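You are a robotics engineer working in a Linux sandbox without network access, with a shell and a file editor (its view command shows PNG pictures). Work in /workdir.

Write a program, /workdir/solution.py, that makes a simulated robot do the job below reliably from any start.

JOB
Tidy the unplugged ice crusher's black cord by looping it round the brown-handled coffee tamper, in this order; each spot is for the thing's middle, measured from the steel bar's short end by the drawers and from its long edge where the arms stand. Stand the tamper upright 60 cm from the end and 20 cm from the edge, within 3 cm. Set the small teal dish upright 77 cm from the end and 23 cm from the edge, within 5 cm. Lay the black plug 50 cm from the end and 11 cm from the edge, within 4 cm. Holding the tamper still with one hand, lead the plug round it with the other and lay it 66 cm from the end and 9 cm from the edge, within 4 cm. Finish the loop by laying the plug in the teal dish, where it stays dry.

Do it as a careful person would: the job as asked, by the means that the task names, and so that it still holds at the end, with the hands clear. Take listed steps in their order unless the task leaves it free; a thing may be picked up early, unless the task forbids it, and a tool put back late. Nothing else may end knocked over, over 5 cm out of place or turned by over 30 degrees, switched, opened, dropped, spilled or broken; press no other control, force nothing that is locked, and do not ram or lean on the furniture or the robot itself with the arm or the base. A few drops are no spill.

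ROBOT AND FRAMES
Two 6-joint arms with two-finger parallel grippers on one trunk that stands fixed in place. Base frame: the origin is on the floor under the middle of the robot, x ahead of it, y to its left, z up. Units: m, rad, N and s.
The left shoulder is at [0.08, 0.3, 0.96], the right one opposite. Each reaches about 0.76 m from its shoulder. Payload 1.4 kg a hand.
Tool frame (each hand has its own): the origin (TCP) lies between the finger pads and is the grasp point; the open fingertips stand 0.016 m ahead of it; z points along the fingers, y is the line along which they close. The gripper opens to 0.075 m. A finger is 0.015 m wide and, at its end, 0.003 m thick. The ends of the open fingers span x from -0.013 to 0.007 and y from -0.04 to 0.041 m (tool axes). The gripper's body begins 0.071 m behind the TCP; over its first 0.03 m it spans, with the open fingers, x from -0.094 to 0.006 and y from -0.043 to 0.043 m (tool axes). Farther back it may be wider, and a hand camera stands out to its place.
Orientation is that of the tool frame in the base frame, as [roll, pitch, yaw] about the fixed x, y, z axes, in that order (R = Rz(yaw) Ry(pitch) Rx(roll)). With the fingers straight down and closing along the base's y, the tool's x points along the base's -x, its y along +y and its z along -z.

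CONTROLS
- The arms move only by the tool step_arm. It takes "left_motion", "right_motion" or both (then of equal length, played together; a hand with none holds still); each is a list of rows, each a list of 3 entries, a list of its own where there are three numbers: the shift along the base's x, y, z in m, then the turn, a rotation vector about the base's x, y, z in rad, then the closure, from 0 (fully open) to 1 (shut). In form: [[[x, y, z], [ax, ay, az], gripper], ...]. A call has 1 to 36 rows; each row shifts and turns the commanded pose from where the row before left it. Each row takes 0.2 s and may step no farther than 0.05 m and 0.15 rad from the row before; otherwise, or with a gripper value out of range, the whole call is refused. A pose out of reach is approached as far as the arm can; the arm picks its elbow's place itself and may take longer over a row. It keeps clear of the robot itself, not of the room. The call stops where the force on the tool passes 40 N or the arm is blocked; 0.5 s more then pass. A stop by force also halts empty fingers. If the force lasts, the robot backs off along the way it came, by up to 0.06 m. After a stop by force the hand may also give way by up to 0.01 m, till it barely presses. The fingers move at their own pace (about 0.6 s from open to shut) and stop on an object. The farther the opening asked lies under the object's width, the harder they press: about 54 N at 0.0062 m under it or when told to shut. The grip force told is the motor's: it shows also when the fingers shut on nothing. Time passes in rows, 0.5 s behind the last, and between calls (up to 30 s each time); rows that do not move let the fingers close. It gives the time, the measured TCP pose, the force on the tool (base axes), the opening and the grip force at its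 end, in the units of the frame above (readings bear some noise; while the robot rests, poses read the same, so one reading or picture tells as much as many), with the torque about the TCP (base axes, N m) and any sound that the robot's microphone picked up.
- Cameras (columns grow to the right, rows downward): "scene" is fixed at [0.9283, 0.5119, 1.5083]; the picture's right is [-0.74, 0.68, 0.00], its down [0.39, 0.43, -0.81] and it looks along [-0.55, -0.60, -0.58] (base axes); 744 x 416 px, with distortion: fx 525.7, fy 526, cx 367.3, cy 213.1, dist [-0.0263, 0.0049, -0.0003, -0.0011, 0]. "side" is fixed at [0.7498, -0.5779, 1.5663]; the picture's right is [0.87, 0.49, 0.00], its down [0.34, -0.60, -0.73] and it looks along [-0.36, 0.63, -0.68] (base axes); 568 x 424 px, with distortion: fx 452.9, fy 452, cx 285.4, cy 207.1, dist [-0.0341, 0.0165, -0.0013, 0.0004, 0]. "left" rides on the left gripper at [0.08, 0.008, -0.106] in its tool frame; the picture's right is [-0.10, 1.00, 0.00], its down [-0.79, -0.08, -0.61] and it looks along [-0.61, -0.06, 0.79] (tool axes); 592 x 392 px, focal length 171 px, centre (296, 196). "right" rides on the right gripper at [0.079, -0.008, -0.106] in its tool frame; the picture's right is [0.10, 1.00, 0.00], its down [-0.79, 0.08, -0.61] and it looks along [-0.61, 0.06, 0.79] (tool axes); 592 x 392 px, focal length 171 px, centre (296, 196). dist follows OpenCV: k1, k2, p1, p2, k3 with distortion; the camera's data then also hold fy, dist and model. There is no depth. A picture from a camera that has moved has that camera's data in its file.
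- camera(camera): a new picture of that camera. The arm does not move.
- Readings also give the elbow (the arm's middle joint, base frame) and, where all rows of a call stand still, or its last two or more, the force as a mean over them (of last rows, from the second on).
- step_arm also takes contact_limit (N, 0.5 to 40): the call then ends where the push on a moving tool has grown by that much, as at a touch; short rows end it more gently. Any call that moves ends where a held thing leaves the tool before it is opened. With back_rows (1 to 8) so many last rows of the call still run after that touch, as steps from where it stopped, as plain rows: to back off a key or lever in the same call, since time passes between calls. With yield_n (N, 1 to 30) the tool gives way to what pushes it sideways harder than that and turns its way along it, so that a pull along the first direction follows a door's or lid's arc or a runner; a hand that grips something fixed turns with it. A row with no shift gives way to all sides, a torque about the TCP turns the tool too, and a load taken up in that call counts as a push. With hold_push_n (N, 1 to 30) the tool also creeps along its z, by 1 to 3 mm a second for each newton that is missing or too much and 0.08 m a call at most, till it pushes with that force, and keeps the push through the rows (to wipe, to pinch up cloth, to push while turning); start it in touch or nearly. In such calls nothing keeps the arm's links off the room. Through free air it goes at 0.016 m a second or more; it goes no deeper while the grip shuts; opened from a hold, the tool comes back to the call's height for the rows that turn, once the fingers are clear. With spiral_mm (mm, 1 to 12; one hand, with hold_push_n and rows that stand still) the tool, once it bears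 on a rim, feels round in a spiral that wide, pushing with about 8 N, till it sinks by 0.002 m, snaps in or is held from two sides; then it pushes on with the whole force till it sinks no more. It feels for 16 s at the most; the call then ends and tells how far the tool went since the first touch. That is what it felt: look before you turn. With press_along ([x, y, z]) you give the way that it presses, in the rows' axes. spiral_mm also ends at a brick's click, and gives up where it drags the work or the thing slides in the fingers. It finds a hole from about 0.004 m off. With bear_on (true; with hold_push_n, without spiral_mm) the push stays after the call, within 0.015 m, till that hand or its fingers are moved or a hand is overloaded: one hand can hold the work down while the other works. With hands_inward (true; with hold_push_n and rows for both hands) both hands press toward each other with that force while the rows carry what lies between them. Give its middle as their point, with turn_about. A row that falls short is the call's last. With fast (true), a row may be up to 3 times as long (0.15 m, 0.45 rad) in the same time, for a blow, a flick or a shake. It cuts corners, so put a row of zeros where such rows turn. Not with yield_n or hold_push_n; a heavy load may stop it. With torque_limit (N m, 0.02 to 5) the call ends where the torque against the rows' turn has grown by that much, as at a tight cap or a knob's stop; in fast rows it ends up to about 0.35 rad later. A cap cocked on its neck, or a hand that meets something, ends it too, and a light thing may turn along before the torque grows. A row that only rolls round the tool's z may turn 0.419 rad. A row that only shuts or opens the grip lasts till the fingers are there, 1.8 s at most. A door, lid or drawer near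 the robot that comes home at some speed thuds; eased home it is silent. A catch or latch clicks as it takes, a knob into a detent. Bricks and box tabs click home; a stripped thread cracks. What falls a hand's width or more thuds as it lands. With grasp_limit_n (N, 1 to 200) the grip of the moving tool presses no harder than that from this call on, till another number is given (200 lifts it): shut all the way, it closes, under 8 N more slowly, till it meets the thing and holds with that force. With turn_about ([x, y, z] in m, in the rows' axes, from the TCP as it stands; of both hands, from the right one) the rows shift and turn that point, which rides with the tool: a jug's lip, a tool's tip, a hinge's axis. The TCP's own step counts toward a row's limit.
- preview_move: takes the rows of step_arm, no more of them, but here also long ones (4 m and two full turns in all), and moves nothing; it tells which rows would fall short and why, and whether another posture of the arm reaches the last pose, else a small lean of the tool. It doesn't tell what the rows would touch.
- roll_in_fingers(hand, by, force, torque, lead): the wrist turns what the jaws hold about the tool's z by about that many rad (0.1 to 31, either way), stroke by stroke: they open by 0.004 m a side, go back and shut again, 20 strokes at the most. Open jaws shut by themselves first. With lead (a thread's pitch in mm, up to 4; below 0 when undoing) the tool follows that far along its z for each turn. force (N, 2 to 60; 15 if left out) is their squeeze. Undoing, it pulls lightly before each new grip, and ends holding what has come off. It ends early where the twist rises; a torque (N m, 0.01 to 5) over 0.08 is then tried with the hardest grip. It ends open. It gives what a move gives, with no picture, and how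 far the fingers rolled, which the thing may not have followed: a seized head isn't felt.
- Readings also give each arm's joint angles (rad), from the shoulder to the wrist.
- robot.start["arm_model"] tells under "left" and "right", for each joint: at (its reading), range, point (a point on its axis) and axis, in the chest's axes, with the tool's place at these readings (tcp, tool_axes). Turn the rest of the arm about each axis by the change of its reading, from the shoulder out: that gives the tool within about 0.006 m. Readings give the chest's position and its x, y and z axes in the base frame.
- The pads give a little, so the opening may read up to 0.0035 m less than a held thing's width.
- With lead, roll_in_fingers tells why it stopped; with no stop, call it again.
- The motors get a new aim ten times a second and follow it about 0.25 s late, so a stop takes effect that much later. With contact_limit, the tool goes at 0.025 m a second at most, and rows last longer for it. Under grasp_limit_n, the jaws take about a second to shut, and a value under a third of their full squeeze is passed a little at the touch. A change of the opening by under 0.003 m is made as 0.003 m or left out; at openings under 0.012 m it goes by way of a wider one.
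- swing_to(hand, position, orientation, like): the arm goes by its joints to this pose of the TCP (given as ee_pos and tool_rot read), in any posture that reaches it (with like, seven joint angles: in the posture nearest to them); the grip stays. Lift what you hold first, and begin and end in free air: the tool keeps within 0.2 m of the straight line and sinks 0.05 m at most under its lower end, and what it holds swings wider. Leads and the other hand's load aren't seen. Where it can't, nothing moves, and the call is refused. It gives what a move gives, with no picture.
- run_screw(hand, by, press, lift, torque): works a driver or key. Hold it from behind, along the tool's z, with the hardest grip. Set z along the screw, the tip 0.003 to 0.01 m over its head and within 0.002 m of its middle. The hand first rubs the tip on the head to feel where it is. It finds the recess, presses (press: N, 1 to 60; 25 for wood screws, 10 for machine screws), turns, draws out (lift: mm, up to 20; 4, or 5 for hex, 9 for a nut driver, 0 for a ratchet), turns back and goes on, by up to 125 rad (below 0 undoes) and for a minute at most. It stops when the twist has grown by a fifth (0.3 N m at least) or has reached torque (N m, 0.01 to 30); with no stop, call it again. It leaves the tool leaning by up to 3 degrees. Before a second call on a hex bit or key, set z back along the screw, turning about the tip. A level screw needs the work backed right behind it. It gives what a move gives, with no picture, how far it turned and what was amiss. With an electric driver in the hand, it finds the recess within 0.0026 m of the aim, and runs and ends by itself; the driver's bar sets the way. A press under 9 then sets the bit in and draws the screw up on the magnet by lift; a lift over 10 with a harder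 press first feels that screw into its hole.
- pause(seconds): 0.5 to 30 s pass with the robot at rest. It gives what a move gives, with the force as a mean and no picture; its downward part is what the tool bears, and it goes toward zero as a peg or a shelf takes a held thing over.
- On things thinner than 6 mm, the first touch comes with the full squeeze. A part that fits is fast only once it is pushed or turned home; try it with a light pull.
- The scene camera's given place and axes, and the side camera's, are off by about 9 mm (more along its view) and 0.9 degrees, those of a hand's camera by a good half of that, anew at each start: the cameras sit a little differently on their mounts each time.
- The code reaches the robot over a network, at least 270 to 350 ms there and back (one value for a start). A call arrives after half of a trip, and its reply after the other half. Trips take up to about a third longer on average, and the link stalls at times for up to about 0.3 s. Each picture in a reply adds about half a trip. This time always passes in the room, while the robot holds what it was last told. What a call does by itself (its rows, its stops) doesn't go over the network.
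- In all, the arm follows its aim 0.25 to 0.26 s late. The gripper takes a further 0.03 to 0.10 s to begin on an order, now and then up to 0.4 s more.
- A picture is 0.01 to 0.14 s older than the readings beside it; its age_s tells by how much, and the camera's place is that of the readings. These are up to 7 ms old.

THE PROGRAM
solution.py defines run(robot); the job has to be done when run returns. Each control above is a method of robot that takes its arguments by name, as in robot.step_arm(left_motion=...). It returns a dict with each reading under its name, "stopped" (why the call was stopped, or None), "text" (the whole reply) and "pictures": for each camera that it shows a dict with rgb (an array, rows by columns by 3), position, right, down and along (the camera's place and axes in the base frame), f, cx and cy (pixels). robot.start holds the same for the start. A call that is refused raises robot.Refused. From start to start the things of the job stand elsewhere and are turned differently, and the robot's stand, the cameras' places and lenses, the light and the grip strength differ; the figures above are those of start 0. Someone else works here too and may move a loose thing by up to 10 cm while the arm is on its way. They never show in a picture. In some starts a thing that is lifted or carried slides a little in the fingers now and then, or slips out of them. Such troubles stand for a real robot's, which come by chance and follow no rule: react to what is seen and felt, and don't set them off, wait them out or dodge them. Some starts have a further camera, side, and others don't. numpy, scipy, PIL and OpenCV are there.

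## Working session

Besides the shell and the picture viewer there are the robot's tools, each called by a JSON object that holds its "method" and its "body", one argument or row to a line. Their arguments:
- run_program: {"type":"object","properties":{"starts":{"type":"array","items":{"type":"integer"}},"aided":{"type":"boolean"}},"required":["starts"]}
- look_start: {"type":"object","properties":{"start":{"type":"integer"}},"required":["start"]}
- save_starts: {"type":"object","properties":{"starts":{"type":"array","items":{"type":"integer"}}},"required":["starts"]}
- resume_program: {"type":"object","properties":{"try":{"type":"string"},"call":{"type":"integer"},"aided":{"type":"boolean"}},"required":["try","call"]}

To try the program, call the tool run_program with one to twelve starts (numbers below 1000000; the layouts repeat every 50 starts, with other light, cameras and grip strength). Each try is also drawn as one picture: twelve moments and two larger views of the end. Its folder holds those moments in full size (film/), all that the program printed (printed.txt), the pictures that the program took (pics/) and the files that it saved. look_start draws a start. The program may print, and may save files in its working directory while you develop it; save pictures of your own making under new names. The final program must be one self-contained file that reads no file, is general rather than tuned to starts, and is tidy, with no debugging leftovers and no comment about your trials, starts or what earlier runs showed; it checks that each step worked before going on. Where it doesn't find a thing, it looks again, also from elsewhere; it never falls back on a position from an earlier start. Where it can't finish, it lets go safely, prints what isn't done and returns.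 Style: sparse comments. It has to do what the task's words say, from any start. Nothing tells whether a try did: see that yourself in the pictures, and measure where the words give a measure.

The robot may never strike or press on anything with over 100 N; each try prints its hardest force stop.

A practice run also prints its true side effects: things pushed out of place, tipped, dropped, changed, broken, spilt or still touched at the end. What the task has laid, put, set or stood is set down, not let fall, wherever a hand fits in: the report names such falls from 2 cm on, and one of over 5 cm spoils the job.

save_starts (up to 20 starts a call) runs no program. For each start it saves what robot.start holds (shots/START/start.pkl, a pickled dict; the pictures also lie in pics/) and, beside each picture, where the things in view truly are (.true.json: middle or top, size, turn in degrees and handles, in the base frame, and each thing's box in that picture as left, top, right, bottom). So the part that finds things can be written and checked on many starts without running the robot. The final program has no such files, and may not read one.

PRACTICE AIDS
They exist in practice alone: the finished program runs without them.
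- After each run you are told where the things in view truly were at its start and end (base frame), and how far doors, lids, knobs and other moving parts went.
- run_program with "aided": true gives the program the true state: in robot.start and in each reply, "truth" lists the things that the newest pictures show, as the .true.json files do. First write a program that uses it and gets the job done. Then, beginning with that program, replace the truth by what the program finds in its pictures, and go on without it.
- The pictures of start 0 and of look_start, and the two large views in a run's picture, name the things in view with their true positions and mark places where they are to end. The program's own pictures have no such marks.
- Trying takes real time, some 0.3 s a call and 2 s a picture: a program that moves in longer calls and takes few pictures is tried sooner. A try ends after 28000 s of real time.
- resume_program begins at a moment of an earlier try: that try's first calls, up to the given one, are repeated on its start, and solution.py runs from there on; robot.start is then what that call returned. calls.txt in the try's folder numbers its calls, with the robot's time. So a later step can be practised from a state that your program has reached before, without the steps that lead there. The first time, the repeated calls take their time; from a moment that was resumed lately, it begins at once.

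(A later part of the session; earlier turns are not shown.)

```bash
cd /workdir; cat > summ.py <<'E'
import pickle, json, glob, os, numpy as np
for i in range(60):
    d=f'shots/{i}'
    if not os.path.exists(d): continue
    s=pickle.load(open(d+'/start.pkl','rb'))
    T={}
    for f in glob.glob(d+'/pics/*.true.json'):
        for t in json.load(open(f))['things']: T[t['name']]=t
    def c(n):
        if n not in T: return None
        t=T[n]; return t.get('centre',t.get('top')), t.get('yaw')
    print(i,list(s['pictures']), 'L',s['left_ee_pos'],'R',s['right_ee_pos'])
    print('   bar',c('steel bar top'),T['steel bar top']['size'],'tamp',c('coffee tamper'),'dish',c('olive dish'),'plug',c('ice crusher plug'),'jig',c('copper jigger'))
    print('   cord',T.get('ice crusher cord',{}).get('corners'), [n for n in T if n not in ('steel bar top','coffee tamper','olive dish','ice crusher plug','copper jigger','ice crusher cord','spoon drawer','ice maker flap','juice cupboard door')])
    print('   cams',[(k,p['position'].tolist(),p['rgb'].shape[:2],p['f']) for k,p in s['pictures'].items() if k in('scene','side')], s['pictures']['left']['f'],s['pictures']['left']['rgb'].shape)
E
python3 summ.py
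```

```text
0 ['scene', 'right', 'left', 'side'] L [0.3982, 0.3015, 0.8857] R [0.3994, -0.2972, 0.8844]
   bar ([0.83, 0.45, 0.9], -90.0) [2.1, 0.64] tamp ([0.514, -0.041, 0.944], 91.0) dish ([0.598, 0.223, 0.918], -88.0) plug ([0.594, -0.268, 0.921], 154.0) jig ([0.55, -0.4, 0.943], 90.0)
   cord [[0.606, -0.074, 0.904], [0.608, -0.24, 0.929], [0.78, -0.17, 0.95], [0.695, -0.056, 0.905]] []
   cams [('scene', [0.9283, 0.5119, 1.5083], (416, 744), 525.7), ('side', [0.7498, -0.5779, 1.5663], (424, 568), 452.9)] 171.3 (392, 592, 3)
1 ['scene', 'right', 'left', 'side'] L [0.3061, 0.3023, 1.033] R [0.236, -0.4592, 1.0338]
   bar ([0.68, 0.4, 0.9], -90.0) [2.1, 0.64] tamp ([0.417, 0.108, 0.944], 78.0) dish ([0.589, 0.13, 0.918], -64.0) plug ([0.471, -0.355, 0.92], -54.0) jig ([0.4, -0.45, 0.943], 90.0)
   cord [[0.378, -0.318, 0.903], [0.412, -0.382, 0.913], [0.63, -0.22, 0.95], [0.611, -0.198, 0.92]] ['lid', 'fork', 'teaspoon']
   cams [('scene', [0.06, 0.3782, 1.7184], (416, 744), 527.3), ('side', [0.5281, -0.6383, 1.7176], (424, 568), 473.2)] 171.3 (392, 592, 3)
2 ['scene', 'right', 'left', 'side'] L [0.3061, 0.3006, 1.0322] R [0.2361, -0.4594, 1.033]
   bar ([0.68, 0.4, 0.9], -90.0) [2.1, 0.64] tamp ([0.469, -0.032, 0.944], 42.0) dish ([0.392, 0.292, 0.918], -46.0) plug ([0.586, -0.219, 0.921], 149.0) jig ([0.4, -0.45, 0.943], 90.0)
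   cord None ['lid', 'fork', 'teaspoon']
   cams [('scene', [0.3402, -0.8098, 1.5334], (416, 744), 552.6), ('side', [0.3132, -1.3663, 2.0477], (424, 568), 558.8)] 171.3 (392, 592, 3)
3 ['scene', 'right', 'left', 'side'] L [0.3083, 0.2996, 0.8851] R [0.3064, -0.2975, 0.8844]
   bar ([0.78, 0.5, 0.9], -90.0) [2.1, 0.64] tamp ([0.522, 0.104, 0.944], -60.0) dish ([0.646, 0.31, 0.918], 173.0) plug ([0.616, -0.18, 0.919], 54.0) jig ([0.5, -0.35, 0.943], 90.0)
   cord [[0.601, -0.215, 0.966], [0.647, -0.266, 0.932], [0.729, -0.115, 0.945], [0.661, -0.092, 0.906]] ['teaspoon', 'lid', 'fork', 'juice carton']
   cams [('scene', [-0.0258, 0.4598, 1.5953], (416, 744), 441.4), ('side', [0.2454, -0.6444, 1.515], (424, 568), 395.2)] 171.3 (392, 592, 3)
4 ['scene', 'right', 'left', 'side'] L [0.3049, 0.2993, 0.8808] R [0.3051, -0.2977, 0.8844]
   bar ([0.78, 0.4, 0.9], -90.0) [2.1, 0.64] tamp ([0.46, 0.002, 0.944], 57.0) dish ([0.466, 0.233, 0.918], 33.0) plug ([0.698, -0.321, 0.919], 42.0) jig ([0.5, -0.45, 0.943], 90.0)
   cord [[0.662, -0.198, 0.934], [0.743, -0.392, 0.944], [0.744, -0.392, 0.93], [0.713, -0.192, 0.925]] ['juice carton']
   cams [('scene', [0.7273, -0.5397, 1.7135], (416, 744), 364.3), ('side', [-0.0539, -0.6356, 1.9774], (424, 568), 558.8)] 171.3 (392, 592, 3)
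5 ['scene', 'right', 'left', 'side'] L [0.3022, 0.3004, 0.8884] R [0.3052, -0.2999, 0.8857]
   bar ([0.78, 0.45, 0.9], -90.0) [2.1, 0.64] tamp ([0.507, 0.002, 0.944], -143.0) dish ([0.657, 0.281, 0.918], 51.0) plug ([0.652, -0.191, 0.919], 9.0) jig ([0.5, -0.4, 0.943], 90.0)
   cord [[0.564, -0.238, 0.948], [0.609, -0.283, 0.921], [0.73, -0.17, 0.95], [0.648, -0.13, 0.905]] ['juice carton', 'bar spoon']
   cams [('scene', [0.2333, -0.4305, 1.7662], (416, 744), 538.9), ('side', [0.0964, 0.4998, 1.6802], (424, 568), 419.2)] 171.3 (392, 592, 3)
6 ['scene', 'right', 'left', 'side'] L [0.3062, 0.3025, 0.8844] R [0.3055, -0.3021, 0.8845]
   bar ([0.73, 0.45, 0.9], -90.0) [2.1, 0.64] tamp ([0.487, -0.057, 0.944], -152.0) dish ([0.623, 0.24, 0.918], -18.0) plug ([0.543, -0.351, 0.921], -62.0) jig ([0.45, -0.4, 0.943], 90.0)
   cord [[0.448, -0.311, 0.903], [0.488, -0.371, 0.917], [0.68, -0.17, 0.95], [0.661, -0.15, 0.92]] ['teaspoon', 'juice carton']
   cams [('scene', [-0.0122, 0.4377, 1.5953], (416, 744), 406.3), ('side', [0.7016, 0.5582, 1.5951], (424, 568), 413.7)] 171.3 (392, 592, 3)
7 ['scene', 'right', 'left', 'side'] L [0.3068, 0.3025, 0.885] R [0.3069, -0.3026, 0.8846]
   bar ([0.73, 0.4, 0.9], -90.0) [2.1, 0.64] tamp ([0.481, -0.041, 0.944], 29.0) dish ([0.603, 0.257, 0.918], 42.0) plug ([0.6, -0.27, 0.921], 125.0) jig ([0.45, -0.45, 0.943], 90.0)
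   cord [[0.572, -0.11, 0.905], [0.625, -0.252, 0.929], [0.68, -0.22, 0.95], [0.635, -0.074, 0.907]] ['juice carton']
   cams [('scene', [0.1591, 0.536, 1.6302], (416, 744), 383.1), ('side', [0.759, 0.3964, 1.7053], (424, 568), 435.9)] 171.3 (392, 592, 3)
8 ['scene', 'right', 'left', 'side'] L [0.3063, 0.3004, 0.8854] R [0.3031, -0.3012, 0.8849]
   bar ([0.78, 0.5, 0.9], -90.0) [2.1, 0.64] tamp ([0.479, -0.011, 0.944], -62.0) dish ([0.538, 0.213, 0.918], 11.0) plug ([0.61, -0.111, 0.92], -136.0) jig ([0.5, -0.35, 0.943], 90.0)
   cord [[0.538, 0.003, 0.903], [0.73, -0.12, 0.95], [0.73, -0.12, 0.95], [0.593, 0.06, 0.911]] ['juice carton', 'bar spoon']
   cams [('scene', [0.154, -0.483, 1.6863], (416, 744), 552.6), ('side', [0.8172, -0.4999, 1.6124], (424, 568), 553.1)] 171.3 (392, 592, 3)
9 ['scene', 'right', 'left', 'side'] L [0.3037, 0.2982, 0.8908] R [0.3066, -0.3022, 0.8845]
   bar ([0.73, 0.45, 0.9], -90.0) [2.1, 0.64] tamp ([0.464, 0.089, 0.944], 176.0) dish ([0.41, 0.3, 0.918], 99.0) plug ([0.515, -0.277, 0.921], -179.0) jig ([0.45, -0.4, 0.943], 90.0)
   cord [[0.49, -0.084, 0.909], [0.514, -0.246, 0.928], [0.68, -0.17, 0.95], [0.585, -0.065, 0.905]] []
   cams [('scene', [0.5904, 0.6886, 1.4849], (416, 744), 465.7), ('side', [0.4158, -0.6129, 1.5738], (424, 568), 416.8)] 171.3 (392, 592, 3)
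10 ['scene', 'right', 'left', 'side'] L [0.3063, 0.3003, 0.8845] R [0.3085, -0.3007, 0.8843]
   bar ([0.78, 0.45, 0.9], -90.0) [2.1, 0.64] tamp ([0.483, 0.141, 0.944], -159.0) dish ([0.548, 0.298, 0.918], -54.0) plug ([0.675, -0.264, 0.921], -111.0) jig ([0.5, -0.4, 0.943], 90.0)
   cord [[0.534, -0.151, 0.912], [0.646, -0.253, 0.925], [0.73, -0.17, 0.95], [0.636, -0.09, 0.903]] ['juice carton']
   cams [('scene', [0.114, -0.494, 1.6301], (416, 744), 391.2), ('side', [0.959, -0.7168, 1.8645], (424, 568), 558.8)] 171.3 (392, 592, 3)
11 ['scene', 'right', 'left', 'side'] L [0.2998, 0.2431, 0.8849] R [0.3054, -0.2992, 0.8843]
   bar ([0.73, 0.45, 0.9], -90.0) [2.1, 0.64] tamp ([0.462, 0.013, 0.944], -62.0) dish ([0.431, 0.234, 0.918], 160.0) plug ([0.549, -0.175, 0.921], 104.0) jig ([0.45, -0.4, 0.943], 90.0)
   cord [[0.581, -0.024, 0.906], [0.579, -0.167, 0.93], [0.68, -0.17, 0.95], [0.667, -0.023, 0.905]] []
   cams [('scene', [0.6229, -0.6087, 1.5078], (416, 744), 493.0), ('side', [1.0534, 0.6533, 1.7058], (424, 568), 558.8)] 171.3 (392, 592, 3)
12 ['scene', 'right', 'left', 'side'] L [0.3038, 0.2979, 0.8917] R [0.3081, -0.3027, 0.8848]
   bar ([0.78, 0.45, 0.9], -90.0) [2.1, 0.64] tamp ([0.49, -0.011, 0.944], -141.0) dish ([0.618, 0.172, 0.918], -47.0) plug ([0.659, -0.305, 0.919], 83.0) jig ([0.5, -0.4, 0.943], 90.0)
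   cord [[0.658, -0.152, 0.949], [0.69, -0.31, 0.913], [0.746, -0.33, 0.933], [0.714, -0.142, 0.925]] ['juice carton']
   cams [('scene', [0.5211, -0.7039, 1.5714], (416, 744), 468.6), ('side', [0.0188, 0.8553, 1.7736], (424, 568), 558.8)] 171.3 (392, 592, 3)
13 ['scene', 'right', 'left', 'side'] L [0.3058, 0.2981, 0.8847] R [0.3051, -0.2983, 0.8845]
   bar ([0.73, 0.45, 0.9], -90.0) [2.1, 0.64] tamp ([0.454, -0.014, 0.944], -166.0) dish ([0.459, 0.226, 0.918], -86.0) plug ([0.578, -0.263, 0.921], 135.0) jig ([0.45, -0.4, 0.943], 90.0)
   cord [[0.559, -0.086, 0.914], [0.6, -0.242, 0.932], [0.68, -0.17, 0.95], [0.638, -0.046, 0.903]] []
   cams [('scene', [0.8532, -0.1708, 1.7459], (416, 744), 458.5), ('side', [0.4225, -0.693, 2.0283], (424, 568), 558.8)] 171.3 (392, 592, 3)
14 ['scene', 'right', 'left', 'side'] L [0.3059, 0.3007, 0.8855] R [0.3064, -0.3002, 0.8846]
   bar ([0.78, 0.45, 0.9], -90.0) [2.1, 0.64] tamp ([0.537, 0.003, 0.944], -141.0) dish ([0.46, 0.186, 0.918], -173.0) plug ([0.598, -0.339, 0.921], -114.0) jig ([0.5, -0.4, 0.943], 90.0)
   cord [[0.503, -0.21, 0.908], [0.57, -0.327, 0.93], [0.73, -0.17, 0.95], [0.653, -0.137, 0.908]] []
   cams [('scene', [0.836, 0.2249, 1.7519], (416, 744), 528.7), ('side', [0.5375, -0.7481, 1.4961], (424, 568), 452.4)] 171.3 (392, 592, 3)
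15 ['scene', 'right', 'left', 'side'] L [0.3071, 0.3001, 0.8845] R [0.3094, -0.3004, 0.8851]
   bar ([0.78, 0.4, 0.9], -90.0) [2.1, 0.64] tamp ([0.454, -0.013, 0.944], 99.0) dish ([0.664, 0.172, 0.918], 95.0) plug ([0.494, -0.329, 0.921], 33.0) jig ([0.5, -0.45, 0.943], 90.0)
   cord [[0.511, -0.354, 0.932], [0.588, -0.415, 0.923], [0.73, -0.22, 0.95], [0.717, -0.203, 0.923]] ['juice carton']
   cams [('scene', [0.1538, 0.5149, 1.626], (416, 744), 379.3), ('side', [0.2219, -0.8763, 1.8618], (424, 568), 558.8)] 171.3 (392, 592, 3)
16 ['scene', 'right', 'left', 'side'] L [0.3053, 0.3025, 0.8847] R [0.303, -0.3004, 0.8844]
   bar ([0.78, 0.4, 0.9], -90.0) [2.1, 0.64] tamp ([0.504, 0.114, 0.944], -2.0) dish ([0.586, 0.256, 0.918], 60.0) plug ([0.634, -0.315, 0.921], 115.0) jig ([0.5, -0.45, 0.943], 90.0)
   cord [[0.639, -0.176, 0.958], [0.662, -0.303, 0.93], [0.748, -0.277, 0.968], [0.709, -0.187, 0.922]] []
   cams [('scene', [0.2654, -0.7487, 1.9841], (416, 744), 552.6), ('side', [0.8823, -0.3331, 1.7132], (424, 568), 421.5)] 171.3 (392, 592, 3)
17 ['scene', 'right', 'left', 'side'] L [0.3064, 0.3002, 0.8846] R [0.3057, -0.3004, 0.8843]
   bar ([0.73, 0.4, 0.9], -90.0) [2.1, 0.64] tamp ([0.484, -0.064, 0.944], -87.0) dish ([0.625, 0.174, 0.918], 30.0) plug ([0.561, -0.307, 0.921], -11.0) jig ([0.45, -0.45, 0.943], 90.0)
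   cord [[0.542, -0.378, 0.926], [0.612, -0.425, 0.913], [0.68, -0.22, 0.95], [0.669, -0.202, 0.922]] ['juice carton']
   cams [('scene', [-0.0424, 0.7878, 1.7655], (416, 744), 552.0), ('side', [0.8317, 0.5112, 1.5552], (424, 568), 488.9)] 171.3 (392, 592, 3)
18 ['scene', 'right', 'left', 'side'] L [0.3056, 0.3021, 0.8841] R [0.3059, -0.2999, 0.8838]
   bar ([0.73, 0.45, 0.9], -90.0) [2.1, 0.64] tamp ([0.551, 0.117, 0.944], -170.0) dish ([0.533, 0.315, 0.918], -118.0) plug ([0.632, -0.307, 0.921], -138.0) jig ([0.45, -0.4, 0.943], 90.0)
   cord [[0.502, -0.156, 0.911], [0.611, -0.284, 0.929], [0.68, -0.17, 0.95], [0.588, -0.09, 0.903]] []
   cams [('scene', [0.5344, -0.7271, 1.5121], (416, 744), 433.4), ('side', [0.9398, -0.1103, 1.7625], (424, 568), 492.0)] 171.3 (392, 592, 3)
19 ['scene', 'right', 'left', 'side'] L [0.3068, 0.2983, 0.8857] R [0.3076, -0.3007, 0.8849]
   bar ([0.78, 0.5, 0.9], -90.0) [2.1, 0.64] tamp ([0.457, 0.027, 0.944], 82.0) dish ([0.624, 0.262, 0.918], 57.0) plug ([0.515, -0.242, 0.921], -110.0) jig ([0.5, -0.35, 0.943], 90.0)
   cord [[0.46, -0.133, 0.911], [0.485, -0.231, 0.927], [0.73, -0.12, 0.95], [0.712, -0.095, 0.922]] []
   cams [('scene', [0.5232, -0.6962, 1.4735], (416, 744), 491.1), ('side', [0.6436, 0.6838, 1.4933], (424, 568), 445.1)] 171.3 (392, 592, 3)
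20 ['scene', 'right', 'left', 'side'] L [0.3066, 0.3035, 0.8853] R [0.3068, -0.3031, 0.8843]
   bar ([0.78, 0.4, 0.9], -90.0) [2.1, 0.64] tamp ([0.502, -0.124, 0.944], 15.0) dish ([0.583, 0.275, 0.918], 88.0) plug ([0.642, -0.34, 0.921], -46.0) jig ([0.5, -0.45, 0.943], 90.0)
   cord [[0.515, -0.307, 0.904], [0.581, -0.378, 0.923], [0.73, -0.22, 0.95], [0.708, -0.195, 0.917]] []
   cams [('scene', [0.5612, -0.6914, 1.5938], (416, 744), 405.7), ('side', [0.6334, 0.712, 1.4713], (424, 568), 458.2)] 171.3 (392, 592, 3)
21 ['scene', 'right', 'left', 'side'] L [0.3067, 0.2995, 0.885] R [0.3055, -0.3024, 0.8844]
   bar ([0.78, 0.5, 0.9], -90.0) [2.1, 0.64] tamp ([0.491, 0.039, 0.944], -160.0) dish ([0.577, 0.276, 0.918], 76.0) plug ([0.654, -0.349, 0.919], 22.0) jig ([0.5, -0.35, 0.943], 90.0)
   cord [[0.672, -0.404, 0.904], [0.723, -0.406, 0.912], [0.725, -0.107, 0.934], [0.719, -0.106, 0.921]] ['fork', 'juice carton']
   cams [('scene', [-0.0895, -0.7244, 1.9315], (416, 744), 552.6), ('side', [0.062, 0.6864, 2.0021], (424, 568), 523.2)] 171.3 (392, 592, 3)
22 ['scene', 'right', 'left', 'side'] L [0.3068, 0.2979, 0.8847] R [0.3061, -0.2981, 0.8844]
   bar ([0.73, 0.45, 0.9], -90.0) [2.1, 0.64] tamp ([0.459, 0.005, 0.944], 120.0) dish ([0.648, 0.23, 0.918], -85.0) plug ([0.616, -0.217, 0.921], -167.0) jig ([0.45, -0.4, 0.943], 90.0)
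   cord [[0.535, -0.036, 0.905], [0.609, -0.187, 0.93], [0.68, -0.17, 0.95], [0.615, -0.023, 0.908]] []
   cams [('scene', [0.7031, -0.6743, 1.476], (416, 744), 507.4), ('side', [0.6605, 0.4886, 1.707], (424, 568), 455.2)] 171.3 (392, 592, 3)
23 ['scene', 'right', 'left', 'side'] L [0.3029, 0.3004, 0.8906] R [0.3052, -0.3021, 0.8844]
   bar ([0.73, 0.45, 0.9], -90.0) [2.1, 0.64] tamp ([0.47, 0.026, 0.944], 72.0) dish ([0.441, 0.285, 0.918], 55.0) plug ([0.527, -0.298, 0.921], -145.0) jig ([0.45, -0.4, 0.943], 90.0)
   cord [[0.466, -0.12, 0.904], [0.509, -0.273, 0.928], [0.68, -0.17, 0.95], [0.548, -0.087, 0.906]] ['juice carton']
   cams [('scene', [0.8891, -0.1508, 1.7047], (416, 744), 495.7), ('side', [0.1573, -0.7057, 1.9752], (424, 568), 558.8)] 171.3 (392, 592, 3)
24 ['scene', 'right', 'left', 'side'] L [0.3047, 0.3016, 0.8867] R [0.3028, -0.3021, 0.8842]
   bar ([0.73, 0.5, 0.9], -90.0) [2.1, 0.64] tamp ([0.542, 0.104, 0.944], -78.0) dish ([0.446, 0.305, 0.918], -172.0) plug ([0.582, -0.169, 0.919], -59.0) jig ([0.45, -0.35, 0.943], 90.0)
   cord [[0.457, -0.096, 0.919], [0.494, -0.188, 0.906], [0.68, -0.12, 0.95], [0.652, -0.078, 0.914]] []
   cams [('scene', [0.8, -0.582, 1.4531], (416, 744), 489.6), ('side', [0.5525, 0.7368, 1.4529], (424, 568), 477.9)] 171.3 (392, 592, 3)
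25 ['scene', 'right', 'left', 'side'] L [0.3083, 0.2984, 0.8858] R [0.3063, -0.2983, 0.8843]
   bar ([0.78, 0.5, 0.9], -90.0) [2.1, 0.64] tamp ([0.463, 0.068, 0.944], 17.0) dish ([0.657, 0.283, 0.918], 138.0) plug ([0.564, -0.316, 0.921], -113.0) jig ([0.5, -0.35, 0.943], 90.0)
   cord [[0.489, -0.2, 0.912], [0.535, -0.304, 0.931], [0.73, -0.12, 0.95], [0.706, -0.096, 0.918]] ['teaspoon', 'juice carton']
   cams [('scene', [0.0315, 0.451, 1.6008], (416, 744), 397.0), ('side', [0.6979, -0.5778, 1.6004], (424, 568), 417.4)] 171.3 (392, 592, 3)
26 ['scene', 'right', 'left', 'side'] L [0.3075, 0.2998, 0.8854] R [0.3062, -0.3001, 0.8843]
   bar ([0.73, 0.45, 0.9], -90.0) [2.1, 0.64] tamp ([0.508, 0.036, 0.944], -167.0) dish ([0.532, 0.235, 0.918], 123.0) plug ([0.543, -0.213, 0.921], 156.0) jig ([0.45, -0.4, 0.943], 90.0)
   cord [[0.544, -0.025, 0.906], [0.556, -0.185, 0.929], [0.68, -0.17, 0.95], [0.636, -0.031, 0.904]] ['juice carton']
   cams [('scene', [0.7614, 0.5688, 1.4795], (416, 744), 487.6), ('side', [0.7764, -0.5592, 1.4794], (424, 568), 491.7)] 171.3 (392, 592, 3)
27 ['scene', 'right', 'left', 'side'] L [0.3052, 0.2996, 0.883] R [0.3062, -0.2998, 0.8845]
   bar ([0.73, 0.4, 0.9], -90.0) [2.1, 0.64] tamp ([0.447, -0.037, 0.944], -113.0) dish ([0.488, 0.249, 0.918], -150.0) plug ([0.663, -0.346, 0.919], 46.0) jig ([0.45, -0.45, 0.943], 90.0)
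   cord [[0.633, -0.207, 0.91], [0.629, -0.413, 0.929], [0.691, -0.425, 0.907], [0.668, -0.199, 0.925]] ['lid', 'juice carton']
   cams [('scene', [0.8416, -0.364, 1.7725], (416, 744), 367.3), ('side', [0.3881, 0.5434, 1.7223], (424, 568), 402.1)] 171.3 (392, 592, 3)
28 ['scene', 'right', 'left', 'side'] L [0.3054, 0.2994, 0.8853] R [0.3062, -0.2997, 0.8845]
   bar ([0.78, 0.45, 0.9], -90.0) [2.1, 0.64] tamp ([0.459, 0.102, 0.944], -10.0) dish ([0.482, 0.238, 0.918], -48.0) plug ([0.665, -0.306, 0.92], 12.0) jig ([0.5, -0.4, 0.943], 90.0)
   cord [[0.676, -0.377, 0.903], [0.753, -0.392, 0.907], [0.725, -0.157, 0.934], [0.716, -0.153, 0.916]] []
   cams [('scene', [0.4432, -0.7193, 1.5463], (416, 744), 472.8), ('side', [0.6871, 0.5435, 1.6583], (424, 568), 490.8)] 171.3 (392, 592, 3)
29 ['scene', 'right', 'left', 'side'] L [0.3057, 0.3023, 0.8849] R [0.3068, -0.2981, 0.8842]
   bar ([0.73, 0.45, 0.9], -90.0) [2.1, 0.64] tamp ([0.456, -0.019, 0.944], -100.0) dish ([0.618, 0.289, 0.918], 30.0) plug ([0.6, -0.316, 0.921], 123.0) jig ([0.45, -0.4, 0.943], 90.0)
   cord [[0.604, -0.119, 0.96], [0.626, -0.299, 0.929], [0.7, -0.261, 0.957], [0.655, -0.132, 0.921]] ['juice carton']
   cams [('scene', [0.645, -0.6135, 1.6426], (416, 744), 407.7), ('side', [0.0737, 0.4154, 1.7452], (424, 568), 538.9)] 171.3 (392, 592, 3)
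30 ['scene', 'right', 'left', 'side'] L [0.3062, 0.3023, 0.8842] R [0.3057, -0.3001, 0.8843]
   bar ([0.73, 0.45, 0.9], -90.0) [2.1, 0.64] tamp ([0.489, -0.038, 0.944], -146.0) dish ([0.571, 0.212, 0.918], 79.0) plug ([0.546, -0.218, 0.919], -33.0) jig ([0.45, -0.4, 0.943], 90.0)
   cord [[0.442, -0.187, 0.911], [0.482, -0.264, 0.904], [0.68, -0.17, 0.95], [0.65, -0.133, 0.913]] ['juice carton']
   cams [('scene', [0.1709, 0.4904, 1.6508], (416, 744), 389.9), ('side', [0.9271, 0.5829, 1.9083], (424, 568), 558.8)] 171.3 (392, 592, 3)
31 ['scene', 'right', 'left', 'side'] L [0.3058, 0.2982, 0.8848] R [0.306, -0.2996, 0.8847]
   bar ([0.78, 0.5, 0.9], -90.0) [2.1, 0.64] tamp ([0.533, 0.015, 0.944], 73.0) dish ([0.513, 0.263, 0.918], 63.0) plug ([0.688, -0.127, 0.921], -91.0) jig ([0.5, -0.35, 0.943], 90.0)
   cord [[0.535, -0.064, 0.908], [0.73, -0.12, 0.95], [0.727, -0.111, 0.94], [0.571, -0.006, 0.926]] ['juice carton']
   cams [('scene', [0.141, -0.4014, 1.7048], (416, 744), 393.2), ('side', [0.8911, -0.3248, 1.7052], (424, 568), 457.1)] 171.3 (392, 592, 3)
32 ['scene', 'right', 'left', 'side'] L [0.3064, 0.3002, 0.8852] R [0.3073, -0.3007, 0.8849]
   bar ([0.78, 0.45, 0.9], -90.0) [2.1, 0.64] tamp ([0.503, 0.102, 0.944], -140.0) dish ([0.512, 0.258, 0.918], 120.0) plug ([0.635, -0.26, 0.92], -96.0) jig ([0.5, -0.4, 0.943], 90.0)
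   cord [[0.512, -0.156, 0.915], [0.603, -0.257, 0.92], [0.73, -0.17, 0.95], [0.673, -0.113, 0.907]] []
   cams [('scene', [0.4391, -0.5383, 1.6763], (416, 744), 450.3), ('side', [0.7068, 0.5867, 1.5893], (424, 568), 481.0)] 171.3 (392, 592, 3)
33 ['scene', 'right', 'left', 'side'] L [0.3081, 0.3, 0.8848] R [0.3067, -0.2984, 0.8827]
   bar ([0.78, 0.45, 0.9], -90.0) [2.1, 0.64] tamp ([0.461, 0.027, 0.944], 164.0) dish ([0.544, 0.268, 0.918], 9.0) plug ([0.529, -0.307, 0.921], -132.0) jig ([0.5, -0.4, 0.943], 90.0)
   cord [[0.486, -0.153, 0.907], [0.505, -0.286, 0.928], [0.73, -0.17, 0.95], [0.702, -0.138, 0.916]] []
   cams [('scene', [0.7966, -0.5367, 1.5474], (416, 744), 433.4), ('side', [0.2675, -0.9234, 1.7584], (424, 568), 558.8)] 171.3 (392, 592, 3)
34 ['scene', 'right', 'left', 'side'] L [0.3065, 0.2979, 0.8851] R [0.3063, -0.2998, 0.884]
   bar ([0.73, 0.45, 0.9], -90.0) [2.1, 0.64] tamp ([0.474, -0.038, 0.944], -155.0) dish ([0.563, 0.309, 0.918], -43.0) plug ([0.504, -0.317, 0.921], 139.0) jig ([0.45, -0.4, 0.943], 90.0)
   cord [[0.509, -0.129, 0.905], [0.525, -0.293, 0.93], [0.68, -0.17, 0.95], [0.588, -0.078, 0.903]] ['teaspoon', 'juice carton']
   cams [('scene', [-0.0113, 0.5335, 1.5966], (416, 744), 441.1), ('side', [0.3457, -0.5788, 1.6787], (424, 568), 401.2)] 171.3 (392, 592, 3)
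35 ['scene', 'right', 'left', 'side'] L [0.308, 0.2982, 0.8844] R [0.3053, -0.2998, 0.8843]
   bar ([0.73, 0.45, 0.9], -90.0) [2.1, 0.64] tamp ([0.431, -0.036, 0.944], 80.0) dish ([0.469, 0.173, 0.918], 156.0) plug ([0.557, -0.306, 0.921], 144.0) jig ([0.45, -0.4, 0.943], 90.0)
   cord [[0.551, -0.097, 0.911], [0.575, -0.281, 0.932], [0.68, -0.17, 0.95], [0.641, -0.071, 0.905]] ['juice carton']
   cams [('scene', [0.7815, 0.3177, 1.7395], (416, 744), 552.6), ('side', [0.3381, -0.5364, 1.7392], (424, 568), 476.1)] 171.3 (392, 592, 3)
36 ['scene', 'right', 'left', 'side'] L [0.3067, 0.2981, 0.8855] R [0.3071, -0.3016, 0.8845]
   bar ([0.78, 0.4, 0.9], -90.0) [2.1, 0.64] tamp ([0.508, 0.076, 0.944], -104.0) dish ([0.502, 0.247, 0.918], -50.0) plug ([0.691, -0.306, 0.921], -135.0) jig ([0.5, -0.45, 0.943], 90.0)
   cord [[0.556, -0.176, 0.906], [0.669, -0.284, 0.929], [0.73, -0.22, 0.95], [0.637, -0.113, 0.906]] ['juice carton']
   cams [('scene', [0.719, 0.576, 1.6364], (416, 744), 492.1), ('side', [0.0976, -0.9511, 2.3079], (424, 568), 558.8)] 171.3 (392, 592, 3)
37 ['scene', 'right', 'left', 'side'] L [0.3076, 0.3006, 0.8851] R [0.3074, -0.3026, 0.8845]
   bar ([0.78, 0.4, 0.9], -90.0) [2.1, 0.64] tamp ([0.477, -0.039, 0.944], 54.0) dish ([0.525, 0.213, 0.918], 60.0) plug ([0.534, -0.363, 0.921], 109.0) jig ([0.5, -0.45, 0.943], 90.0)
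   cord [[0.563, -0.353, 0.932], [0.698, -0.399, 0.905], [0.749, -0.336, 0.911], [0.715, -0.199, 0.918]] []
   cams [('scene', [0.3551, -0.5271, 1.7469], (416, 744), 411.3), ('side', [0.8235, 0.2466, 1.7471], (424, 568), 488.9)] 171.3 (392, 592, 3)
38 ['scene', 'right', 'left', 'side'] L [0.3027, 0.2998, 0.8874] R [0.3073, -0.2979, 0.8846]
   bar ([0.73, 0.5, 0.9], -90.0) [2.1, 0.64] tamp ([0.416, 0.098, 0.944], -14.0) dish ([0.528, 0.262, 0.918], -55.0) plug ([0.56, -0.137, 0.921], 123.0) jig ([0.45, -0.35, 0.943], 90.0)
   cord [[0.582, 0.032, 0.906], [0.586, -0.121, 0.931], [0.68, -0.12, 0.95], [0.662, 0.033, 0.906]] ['juice carton']
   cams [('scene', [-0.025, 0.6603, 1.9259], (416, 744), 552.6), ('side', [0.0724, -0.4182, 1.6646], (424, 568), 558.8)] 171.3 (392, 592, 3)
39 ['scene', 'right', 'left', 'side'] L [0.3056, 0.2981, 0.8845] R [0.306, -0.3025, 0.8843]
   bar ([0.78, 0.4, 0.9], -90.0) [2.1, 0.64] tamp ([0.478, -0.123, 0.944], 162.0) dish ([0.544, 0.148, 0.918], -107.0) plug ([0.526, -0.353, 0.921], -176.0) jig ([0.5, -0.45, 0.943], 90.0)
   cord [[0.518, -0.161, 0.904], [0.524, -0.321, 0.929], [0.73, -0.22, 0.95], [0.608, -0.132, 0.905]] ['juice carton']
   cams [('scene', [-0.0064, -0.5907, 2.0188], (416, 744), 552.6), ('side', [0.7204, -0.5617, 1.6493], (424, 568), 437.8)] 171.3 (392, 592, 3)
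40 ['scene', 'right', 'left', 'side'] L [0.3069, 0.3007, 0.8853] R [0.3073, -0.3002, 0.8844]
   bar ([0.73, 0.45, 0.9], -90.0) [2.1, 0.64] tamp ([0.455, -0.053, 0.944], -26.0) dish ([0.554, 0.17, 0.918], -143.0) plug ([0.472, -0.33, 0.921], 140.0) jig ([0.45, -0.4, 0.943], 90.0)
   cord [[0.481, -0.138, 0.908], [0.491, -0.307, 0.929], [0.68, -0.17, 0.95], [0.566, -0.103, 0.904]] ['juice carton']
   cams [('scene', [0.1598, 0.6578, 2.0184], (416, 744), 527.9), ('side', [0.5765, -0.5131, 1.742], (424, 568), 441.6)] 171.3 (392, 592, 3)
41 ['scene', 'right', 'left', 'side'] L [0.3058, 0.2999, 0.8851] R [0.3069, -0.3004, 0.8849]
   bar ([0.78, 0.4, 0.9], -90.0) [2.1, 0.64] tamp ([0.494, 0.091, 0.944], 85.0) dish ([0.547, 0.253, 0.918], 129.0) plug ([0.562, -0.31, 0.921], -171.0) jig ([0.5, -0.45, 0.943], 90.0)
   cord [[0.539, -0.116, 0.913], [0.557, -0.279, 0.928], [0.73, -0.22, 0.95], [0.637, -0.112, 0.905]] []
   cams [('scene', [0.4592, -0.513, 1.7057], (416, 744), 392.3), ('side', [0.8906, 0.2051, 1.7059], (424, 568), 491.3)] 171.3 (392, 592, 3)
42 ['scene', 'right', 'left', 'side'] L [0.3066, 0.3003, 0.8856] R [0.3089, -0.302, 0.8848]
   bar ([0.73, 0.5, 0.9], -90.0) [2.1, 0.64] tamp ([0.473, 0.023, 0.944], -47.0) dish ([0.604, 0.247, 0.918], 84.0) plug ([0.51, -0.287, 0.921], 75.0) jig ([0.45, -0.35, 0.943], 90.0)
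   cord [[0.54, -0.295, 0.932], [0.661, -0.32, 0.918], [0.716, -0.217, 0.906], [0.669, -0.102, 0.922]] ['juice carton']
   cams [('scene', [0.228, 0.6316, 1.5592], (416, 744), 485.2), ('side', [0.8006, 0.706, 1.9296], (424, 568), 558.8)] 171.3 (392, 592, 3)
43 ['scene', 'right', 'left', 'side'] L [0.3078, 0.3002, 0.8862] R [0.3072, -0.3002, 0.8846]
   bar ([0.73, 0.45, 0.9], -90.0) [2.1, 0.64] tamp ([0.413, -0.03, 0.944], -6.0) dish ([0.467, 0.172, 0.918], -150.0) plug ([0.56, -0.258, 0.921], -32.0) jig ([0.45, -0.4, 0.943], 90.0)
   cord [[0.521, -0.325, 0.906], [0.572, -0.378, 0.906], [0.68, -0.17, 0.95], [0.669, -0.152, 0.922]] ['juice carton']
   cams [('scene', [0.1061, -0.4328, 1.7281], (416, 744), 552.6), ('side', [0.8811, -0.0863, 1.7275], (424, 568), 518.2)] 171.3 (392, 592, 3)
44 ['scene', 'right', 'left', 'side'] L [0.3061, 0.2983, 0.8844] R [0.3051, -0.2999, 0.8845]
   bar ([0.78, 0.4, 0.9], -90.0) [2.1, 0.64] tamp ([0.453, -0.032, 0.944], -45.0) dish ([0.584, 0.235, 0.918], 33.0) plug ([0.674, -0.237, 0.92], -86.0) jig ([0.5, -0.45, 0.943], 90.0)
   cord [[0.568, -0.101, 0.905], [0.603, -0.23, 0.904], [0.73, -0.22, 0.95], [0.66, -0.1, 0.904]] ['juice carton']
   cams [('scene', [0.2576, -0.5164, 1.662], (416, 744), 515.9), ('side', [0.701, 0.6487, 1.4855], (424, 568), 479.7)] 171.3 (392, 592, 3)
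45 ['scene', 'right', 'left', 'side'] L [0.3972, 0.297, 0.8867] R [0.3981, -0.3008, 0.8854]
   bar ([0.83, 0.45, 0.9], -90.0) [2.1, 0.64] tamp ([0.511, 0.079, 0.944], 90.0) dish ([0.664, 0.219, 0.918], 102.0) plug ([0.776, -0.278, 0.921], 164.0) jig ([0.55, -0.4, 0.943], 90.0)
   cord [[0.645, -0.13, 0.909], [0.784, -0.248, 0.929], [0.793, -0.215, 0.926], [0.695, -0.08, 0.903]] []
   cams [('scene', [0.6338, 0.6431, 1.6149], (416, 744), 469.2), ('side', [0.9143, -0.5353, 1.6141], (424, 568), 418.0)] 171.3 (392, 592, 3)
46 ['scene', 'right', 'left', 'side'] L [0.3075, 0.3009, 0.8855] R [0.3061, -0.2997, 0.8845]
   bar ([0.78, 0.5, 0.9], -90.0) [2.1, 0.64] tamp ([0.457, -0.013, 0.944], -147.0) dish ([0.465, 0.239, 0.918], 66.0) plug ([0.617, -0.135, 0.921], 73.0) jig ([0.5, -0.35, 0.943], 90.0)
   cord [[0.617, -0.178, 1.0], [0.667, -0.215, 0.974], [0.73, -0.12, 0.95], [0.646, -0.09, 0.924]] []
   cams [('scene', [0.6275, -0.553, 1.6509], (416, 744), 516.7), ('side', [0.6736, 0.5353, 1.6504], (424, 568), 554.6)] 171.3 (392, 592, 3)
47 ['scene', 'right', 'left', 'side'] L [0.3053, 0.3014, 0.8847] R [0.3065, -0.3003, 0.8846]
   bar ([0.78, 0.4, 0.9], -90.0) [2.1, 0.64] tamp ([0.475, -0.086, 0.944], -7.0) dish ([0.651, 0.18, 0.918], -110.0) plug ([0.633, -0.216, 0.921], -74.0) jig ([0.5, -0.45, 0.943], 90.0)
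   cord [[0.531, -0.121, 0.903], [0.524, -0.205, 0.919], [0.73, -0.22, 0.95], [0.717, -0.191, 0.921]] ['teaspoon', 'juice carton']
   cams [('scene', [-0.0765, 0.69, 1.8761], (416, 744), 552.6), ('side', [0.8193, 0.63, 1.4998], (424, 568), 514.0)] 171.3 (392, 592, 3)
48 ['scene', 'right', 'left', 'side'] L [0.3081, 0.3007, 0.8857] R [0.3064, -0.2979, 0.8848]
   bar ([0.73, 0.45, 0.9], -90.0) [2.1, 0.64] tamp ([0.503, 0.015, 0.944], -64.0) dish ([0.638, 0.215, 0.918], 62.0) plug ([0.525, -0.343, 0.921], 12.0) jig ([0.45, -0.4, 0.943], 90.0)
   cord [[0.533, -0.402, 0.925], [0.589, -0.422, 0.922], [0.68, -0.17, 0.95], [0.668, -0.154, 0.922]] ['juice carton']
   cams [('scene', [0.5609, -0.7657, 1.4571], (416, 744), 459.1), ('side', [0.1321, 0.4744, 1.651], (424, 568), 381.5)] 171.3 (392, 592, 3)
49 ['scene', 'right', 'left', 'side'] L [0.3057, 0.2975, 1.033] R [0.2363, -0.4595, 1.0338]
   bar ([0.68, 0.45, 0.9], -90.0) [2.1, 0.64] tamp ([0.403, 0.155, 0.944], 98.0) dish ([0.596, 0.309, 0.918], -121.0) plug ([0.434, -0.289, 0.921], -119.0) jig ([0.4, -0.4, 0.943], 90.0)
   cord [[0.38, -0.153, 0.907], [0.406, -0.274, 0.927], [0.63, -0.17, 0.95], [0.608, -0.141, 0.919]] ['lid', 'fork', 'teaspoon']
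   cams [('scene', [0.5613, -0.6412, 1.7374], (416, 744), 484.2), ('side', [0.7031, 0.4857, 1.7366], (424, 568), 386.3)] 171.3 (392, 592, 3)
50 ['scene', 'right', 'left', 'side'] L [0.3986, 0.2996, 0.8855] R [0.3993, -0.3032, 0.8845]
   bar ([0.83, 0.45, 0.9], -90.0) [2.1, 0.64] tamp ([0.514, -0.041, 0.944], 91.0) dish ([0.598, 0.223, 0.918], -88.0) plug ([0.594, -0.268, 0.921], 154.0) jig ([0.55, -0.4, 0.943], 90.0)
   cord [[0.606, -0.074, 0.904], [0.608, -0.24, 0.929], [0.78, -0.17, 0.95], [0.695, -0.056, 0.905]] ['juice carton']
   cams [('scene', [0.8535, 0.4797, 1.6064], (416, 744), 485.7), ('side', [0.6094, -1.1899, 2.0797], (424, 568), 558.8)] 171.3 (392, 592, 3)
51 ['scene', 'right', 'left', 'side'] L [0.3061, 0.2997, 1.0335] R [0.2348, -0.4605, 1.0341]
   bar ([0.68, 0.4, 0.9], -90.0) [2.1, 0.64] tamp ([0.417, 0.108, 0.944], 78.0) dish ([0.589, 0.13, 0.918], -64.0) plug ([0.471, -0.355, 0.92], -54.0) jig ([0.4, -0.45, 0.943], 90.0)
   cord [[0.378, -0.318, 0.903], [0.412, -0.382, 0.913], [0.63, -0.22, 0.95], [0.611, -0.198, 0.92]] ['fork', 'teaspoon']
   cams [('scene', [0.0565, 0.3049, 1.7617], (416, 744), 494.0), ('side', [0.7853, 0.2538, 1.7614], (424, 568), 463.7)] 171.3 (392, 592, 3)
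52 ['scene', 'right', 'left', 'side'] L [0.3059, 0.2983, 1.0332] R [0.235, -0.4601, 1.0351]
   bar ([0.68, 0.4, 0.9], -90.0) [2.1, 0.64] tamp ([0.469, -0.032, 0.944], 42.0) dish ([0.392, 0.292, 0.918], -46.0) plug ([0.586, -0.219, 0.921], 149.0) jig ([0.4, -0.45, 0.943], 90.0)
   cord None ['lid', 'fork', 'teaspoon']
   cams [('scene', [0.2737, -1.0959, 1.7309], (416, 744), 552.6), ('side', [0.7944, 0.7236, 1.9298], (424, 568), 558.8)] 171.3 (392, 592, 3)
53 ['scene', 'right', 'left', 'side'] L [0.3085, 0.3024, 0.8848] R [0.3064, -0.2975, 0.8844]
   bar ([0.78, 0.5, 0.9], -90.0) [2.1, 0.64] tamp ([0.522, 0.104, 0.944], -60.0) dish ([0.646, 0.31, 0.918], 173.0) plug ([0.616, -0.18, 0.919], 54.0) jig ([0.5, -0.35, 0.943], 90.0)
   cord [[0.601, -0.215, 0.966], [0.647, -0.266, 0.932], [0.729, -0.115, 0.945], [0.661, -0.092, 0.906]] ['juice carton']
   cams [('scene', [0.2137, 0.5067, 1.7112], (416, 744), 409.4), ('side', [0.1298, -0.3855, 1.7124], (424, 568), 558.8)] 171.3 (392, 592, 3)
54 ['scene', 'right', 'left', 'side'] L [0.3055, 0.3022, 0.8852] R [0.305, -0.3001, 0.8847]Traceback (most recent call last):
  File "/workdir/summ.py", line 13, in <module>
    print('   bar',c('steel bar top'),T['steel bar top']['size'],'tamp',c('coffee tamper'),'dish',c('olive dish'),'plug',c('ice crusher plug'),'jig',c('copper jigger'))
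                                      ~^^^^^^^^^^^^^^^^^
KeyError: 'steel bar top'
```

```bash
cd /workdir; mkdir -p dev view; cat > dev/common.py <<'E'
import pickle, json, glob, os, numpy as np, cv2
def load(i):
    d=f'/workdir/shots/{i}'
    s=pickle.load(open(d+'/start.pkl','rb'))
    T={}
    for f in glob.glob(d+'/pics/*.true.json'):
        for t in json.load(open(f))['things']: T[t['name']]=t
    return s,T
def proj(p,P):
    P=np.atleast_2d(P)-p['position']
    x=P@p['right'];y=P@p['down'];z=P@p['along']
    x=x/z;y=y/z
    if 'dist' in p:
        k1,k2,p1,p2,k3=p['dist'];r=x*x+y*y;g=1+k1*r+k2*r*r+k3*r**3
        x,y=x*g+2*p1*x*y+p2*(r+2*x*x),y*g+p1*(r+2*y*y)+2*p2*x*y
    return np.stack([p['cx']+p['f']*x,p['cy']+p.get('fy',p['f'])*y],1)
def tile(ims,n):
    h=max(i.shape[0] for i in ims);w=max(i.shape[1] for i in ims)
    r=(len(ims)+n-1)//n
    o=np.zeros((r*h,n*w,3),np.uint8)
    for k,i in enumerate(ims):
        if i.ndim==2:i=np.dstack([i]*3)
        o[k//n*h:k//n*h+i.shape[0],k%n*w:k%n*w+i.shape[1]]=i
    return o
def save(n,im): cv2.imwrite(n,im[...,::-1])
E
cat > dev/mont.py <<'E'
import sys; sys.path.insert(0,'/workdir/dev')
from common import *
ims=[]
for i in map(int,sys.argv[2:]):
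    s,T=load(i)
    p=s['pictures'][sys.argv[1]]
    im=p['rgb'].copy()
    if 'steel bar top' in T:
        c=np.array(T['steel bar top']['top'])
        for q in [(-.38,-1.14),(-.38,-.6),(-.38,-.2),(-.1,-1.14)]:
            u=proj(p,c+[q[0],q[1],0])[0]; cv2.circle(im,tuple(int(v) for v in u),3,(0,255,0),1)
    cv2.putText(im,str(i),(5,20),0,.7,(255,255,0),2)
    ims.append(im)
save('/workdir/view/m.png',tile(ims,2))
E
python3 dev/mont.py scene 0 1 2 3 4 5
```

```text
(no output)
```

View /workdir/view/m.png

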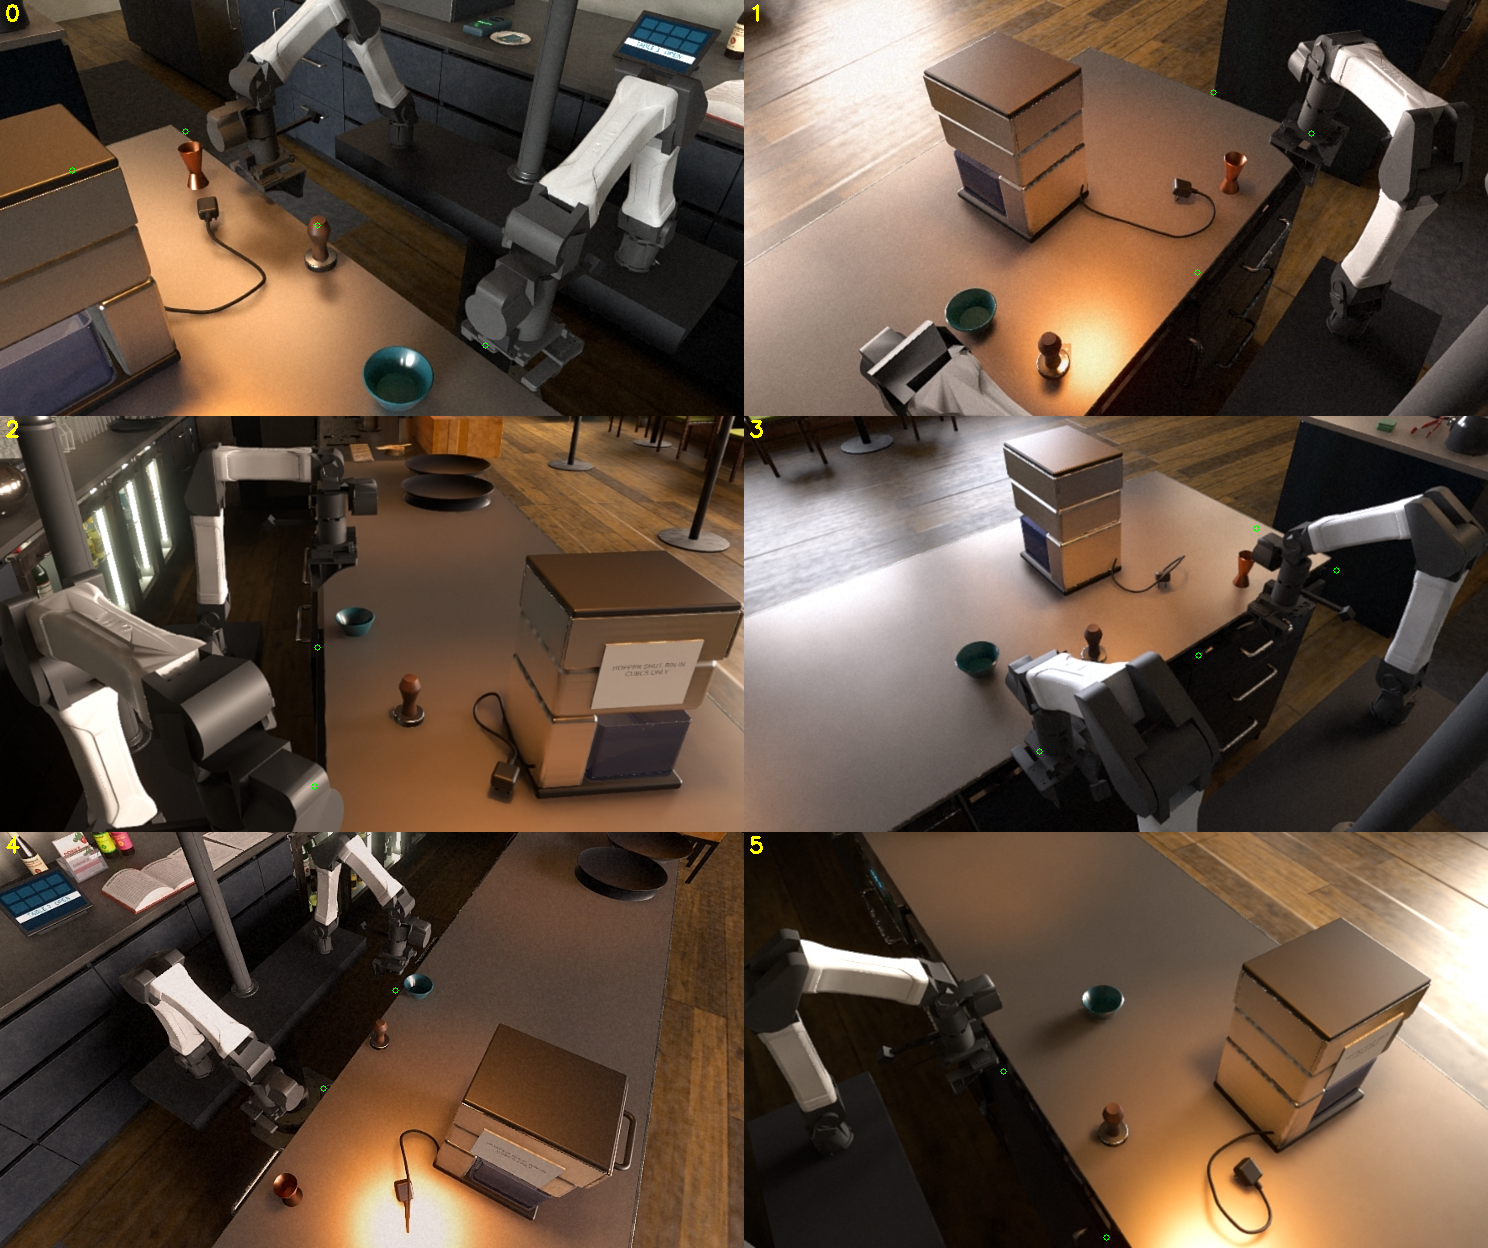

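```bash
cd /workdir; cat >> dev/common.py <<'E'
def ortho(p,x0,x1,y0,y1,res,z=0.9):
    xs=np.arange(x1,x0,-res);ys=np.arange(y1,y0,-res)
    X,Y=np.meshgrid(xs,ys,indexing='ij')
    P=np.stack([X.ravel(),Y.ravel(),np.full(X.size,z)],1)
    u=proj(p,P).astype(np.float32)
    u[(P-p['position'])@p['along']<0.01]=-1
    return cv2.remap(p['rgb'],u[:,0].reshape(X.shape),u[:,1].reshape(X.shape),cv2.INTER_LINEAR)
E
cat > dev/orth.py <<'E'
import sys; sys.path.insert(0,'/workdir/dev')
from common import *
ims=[]
for i in map(int,sys.argv[1:]):
    s,T=load(i)
    c=np.array(T['steel bar top']['top'])
    for cam in('scene','side'):
        p=s['pictures'][cam]
        res=.0016
        x0,x1,y0,y1=c[0]-.48,c[0]+.12,c[1]-1.24,c[1]-.05
        im=ortho(p,x0,x1,y0,y1,res)
        def px(x,y): return int((y1-y)/res),int((x1-x)/res)
        for dx,dy,col in((.38,1.14,(0,255,0)),(.32,1.05,(0,255,255))):
            cv2.line(im,px(c[0]-dx,c[1]-dy),px(c[0]-dx,1),col,1)
            cv2.line(im,px(c[0]-dx,c[1]-dy),px(2,c[1]-dy),col,1)
        for n in('coffee tamper','copper jigger','olive dish','ice crusher plug'):
            if n in T: cv2.circle(im,px(*T[n]['centre'][:2]),3,(255,0,255),1)
        cv2.putText(im,str(i),(5,20),0,.7,(255,255,0),2)
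        ims.append(im)
save('/workdir/view/m.png',tile(ims,2))
E
python3 dev/orth.py 0 1 3
```

```text
(no output)
```

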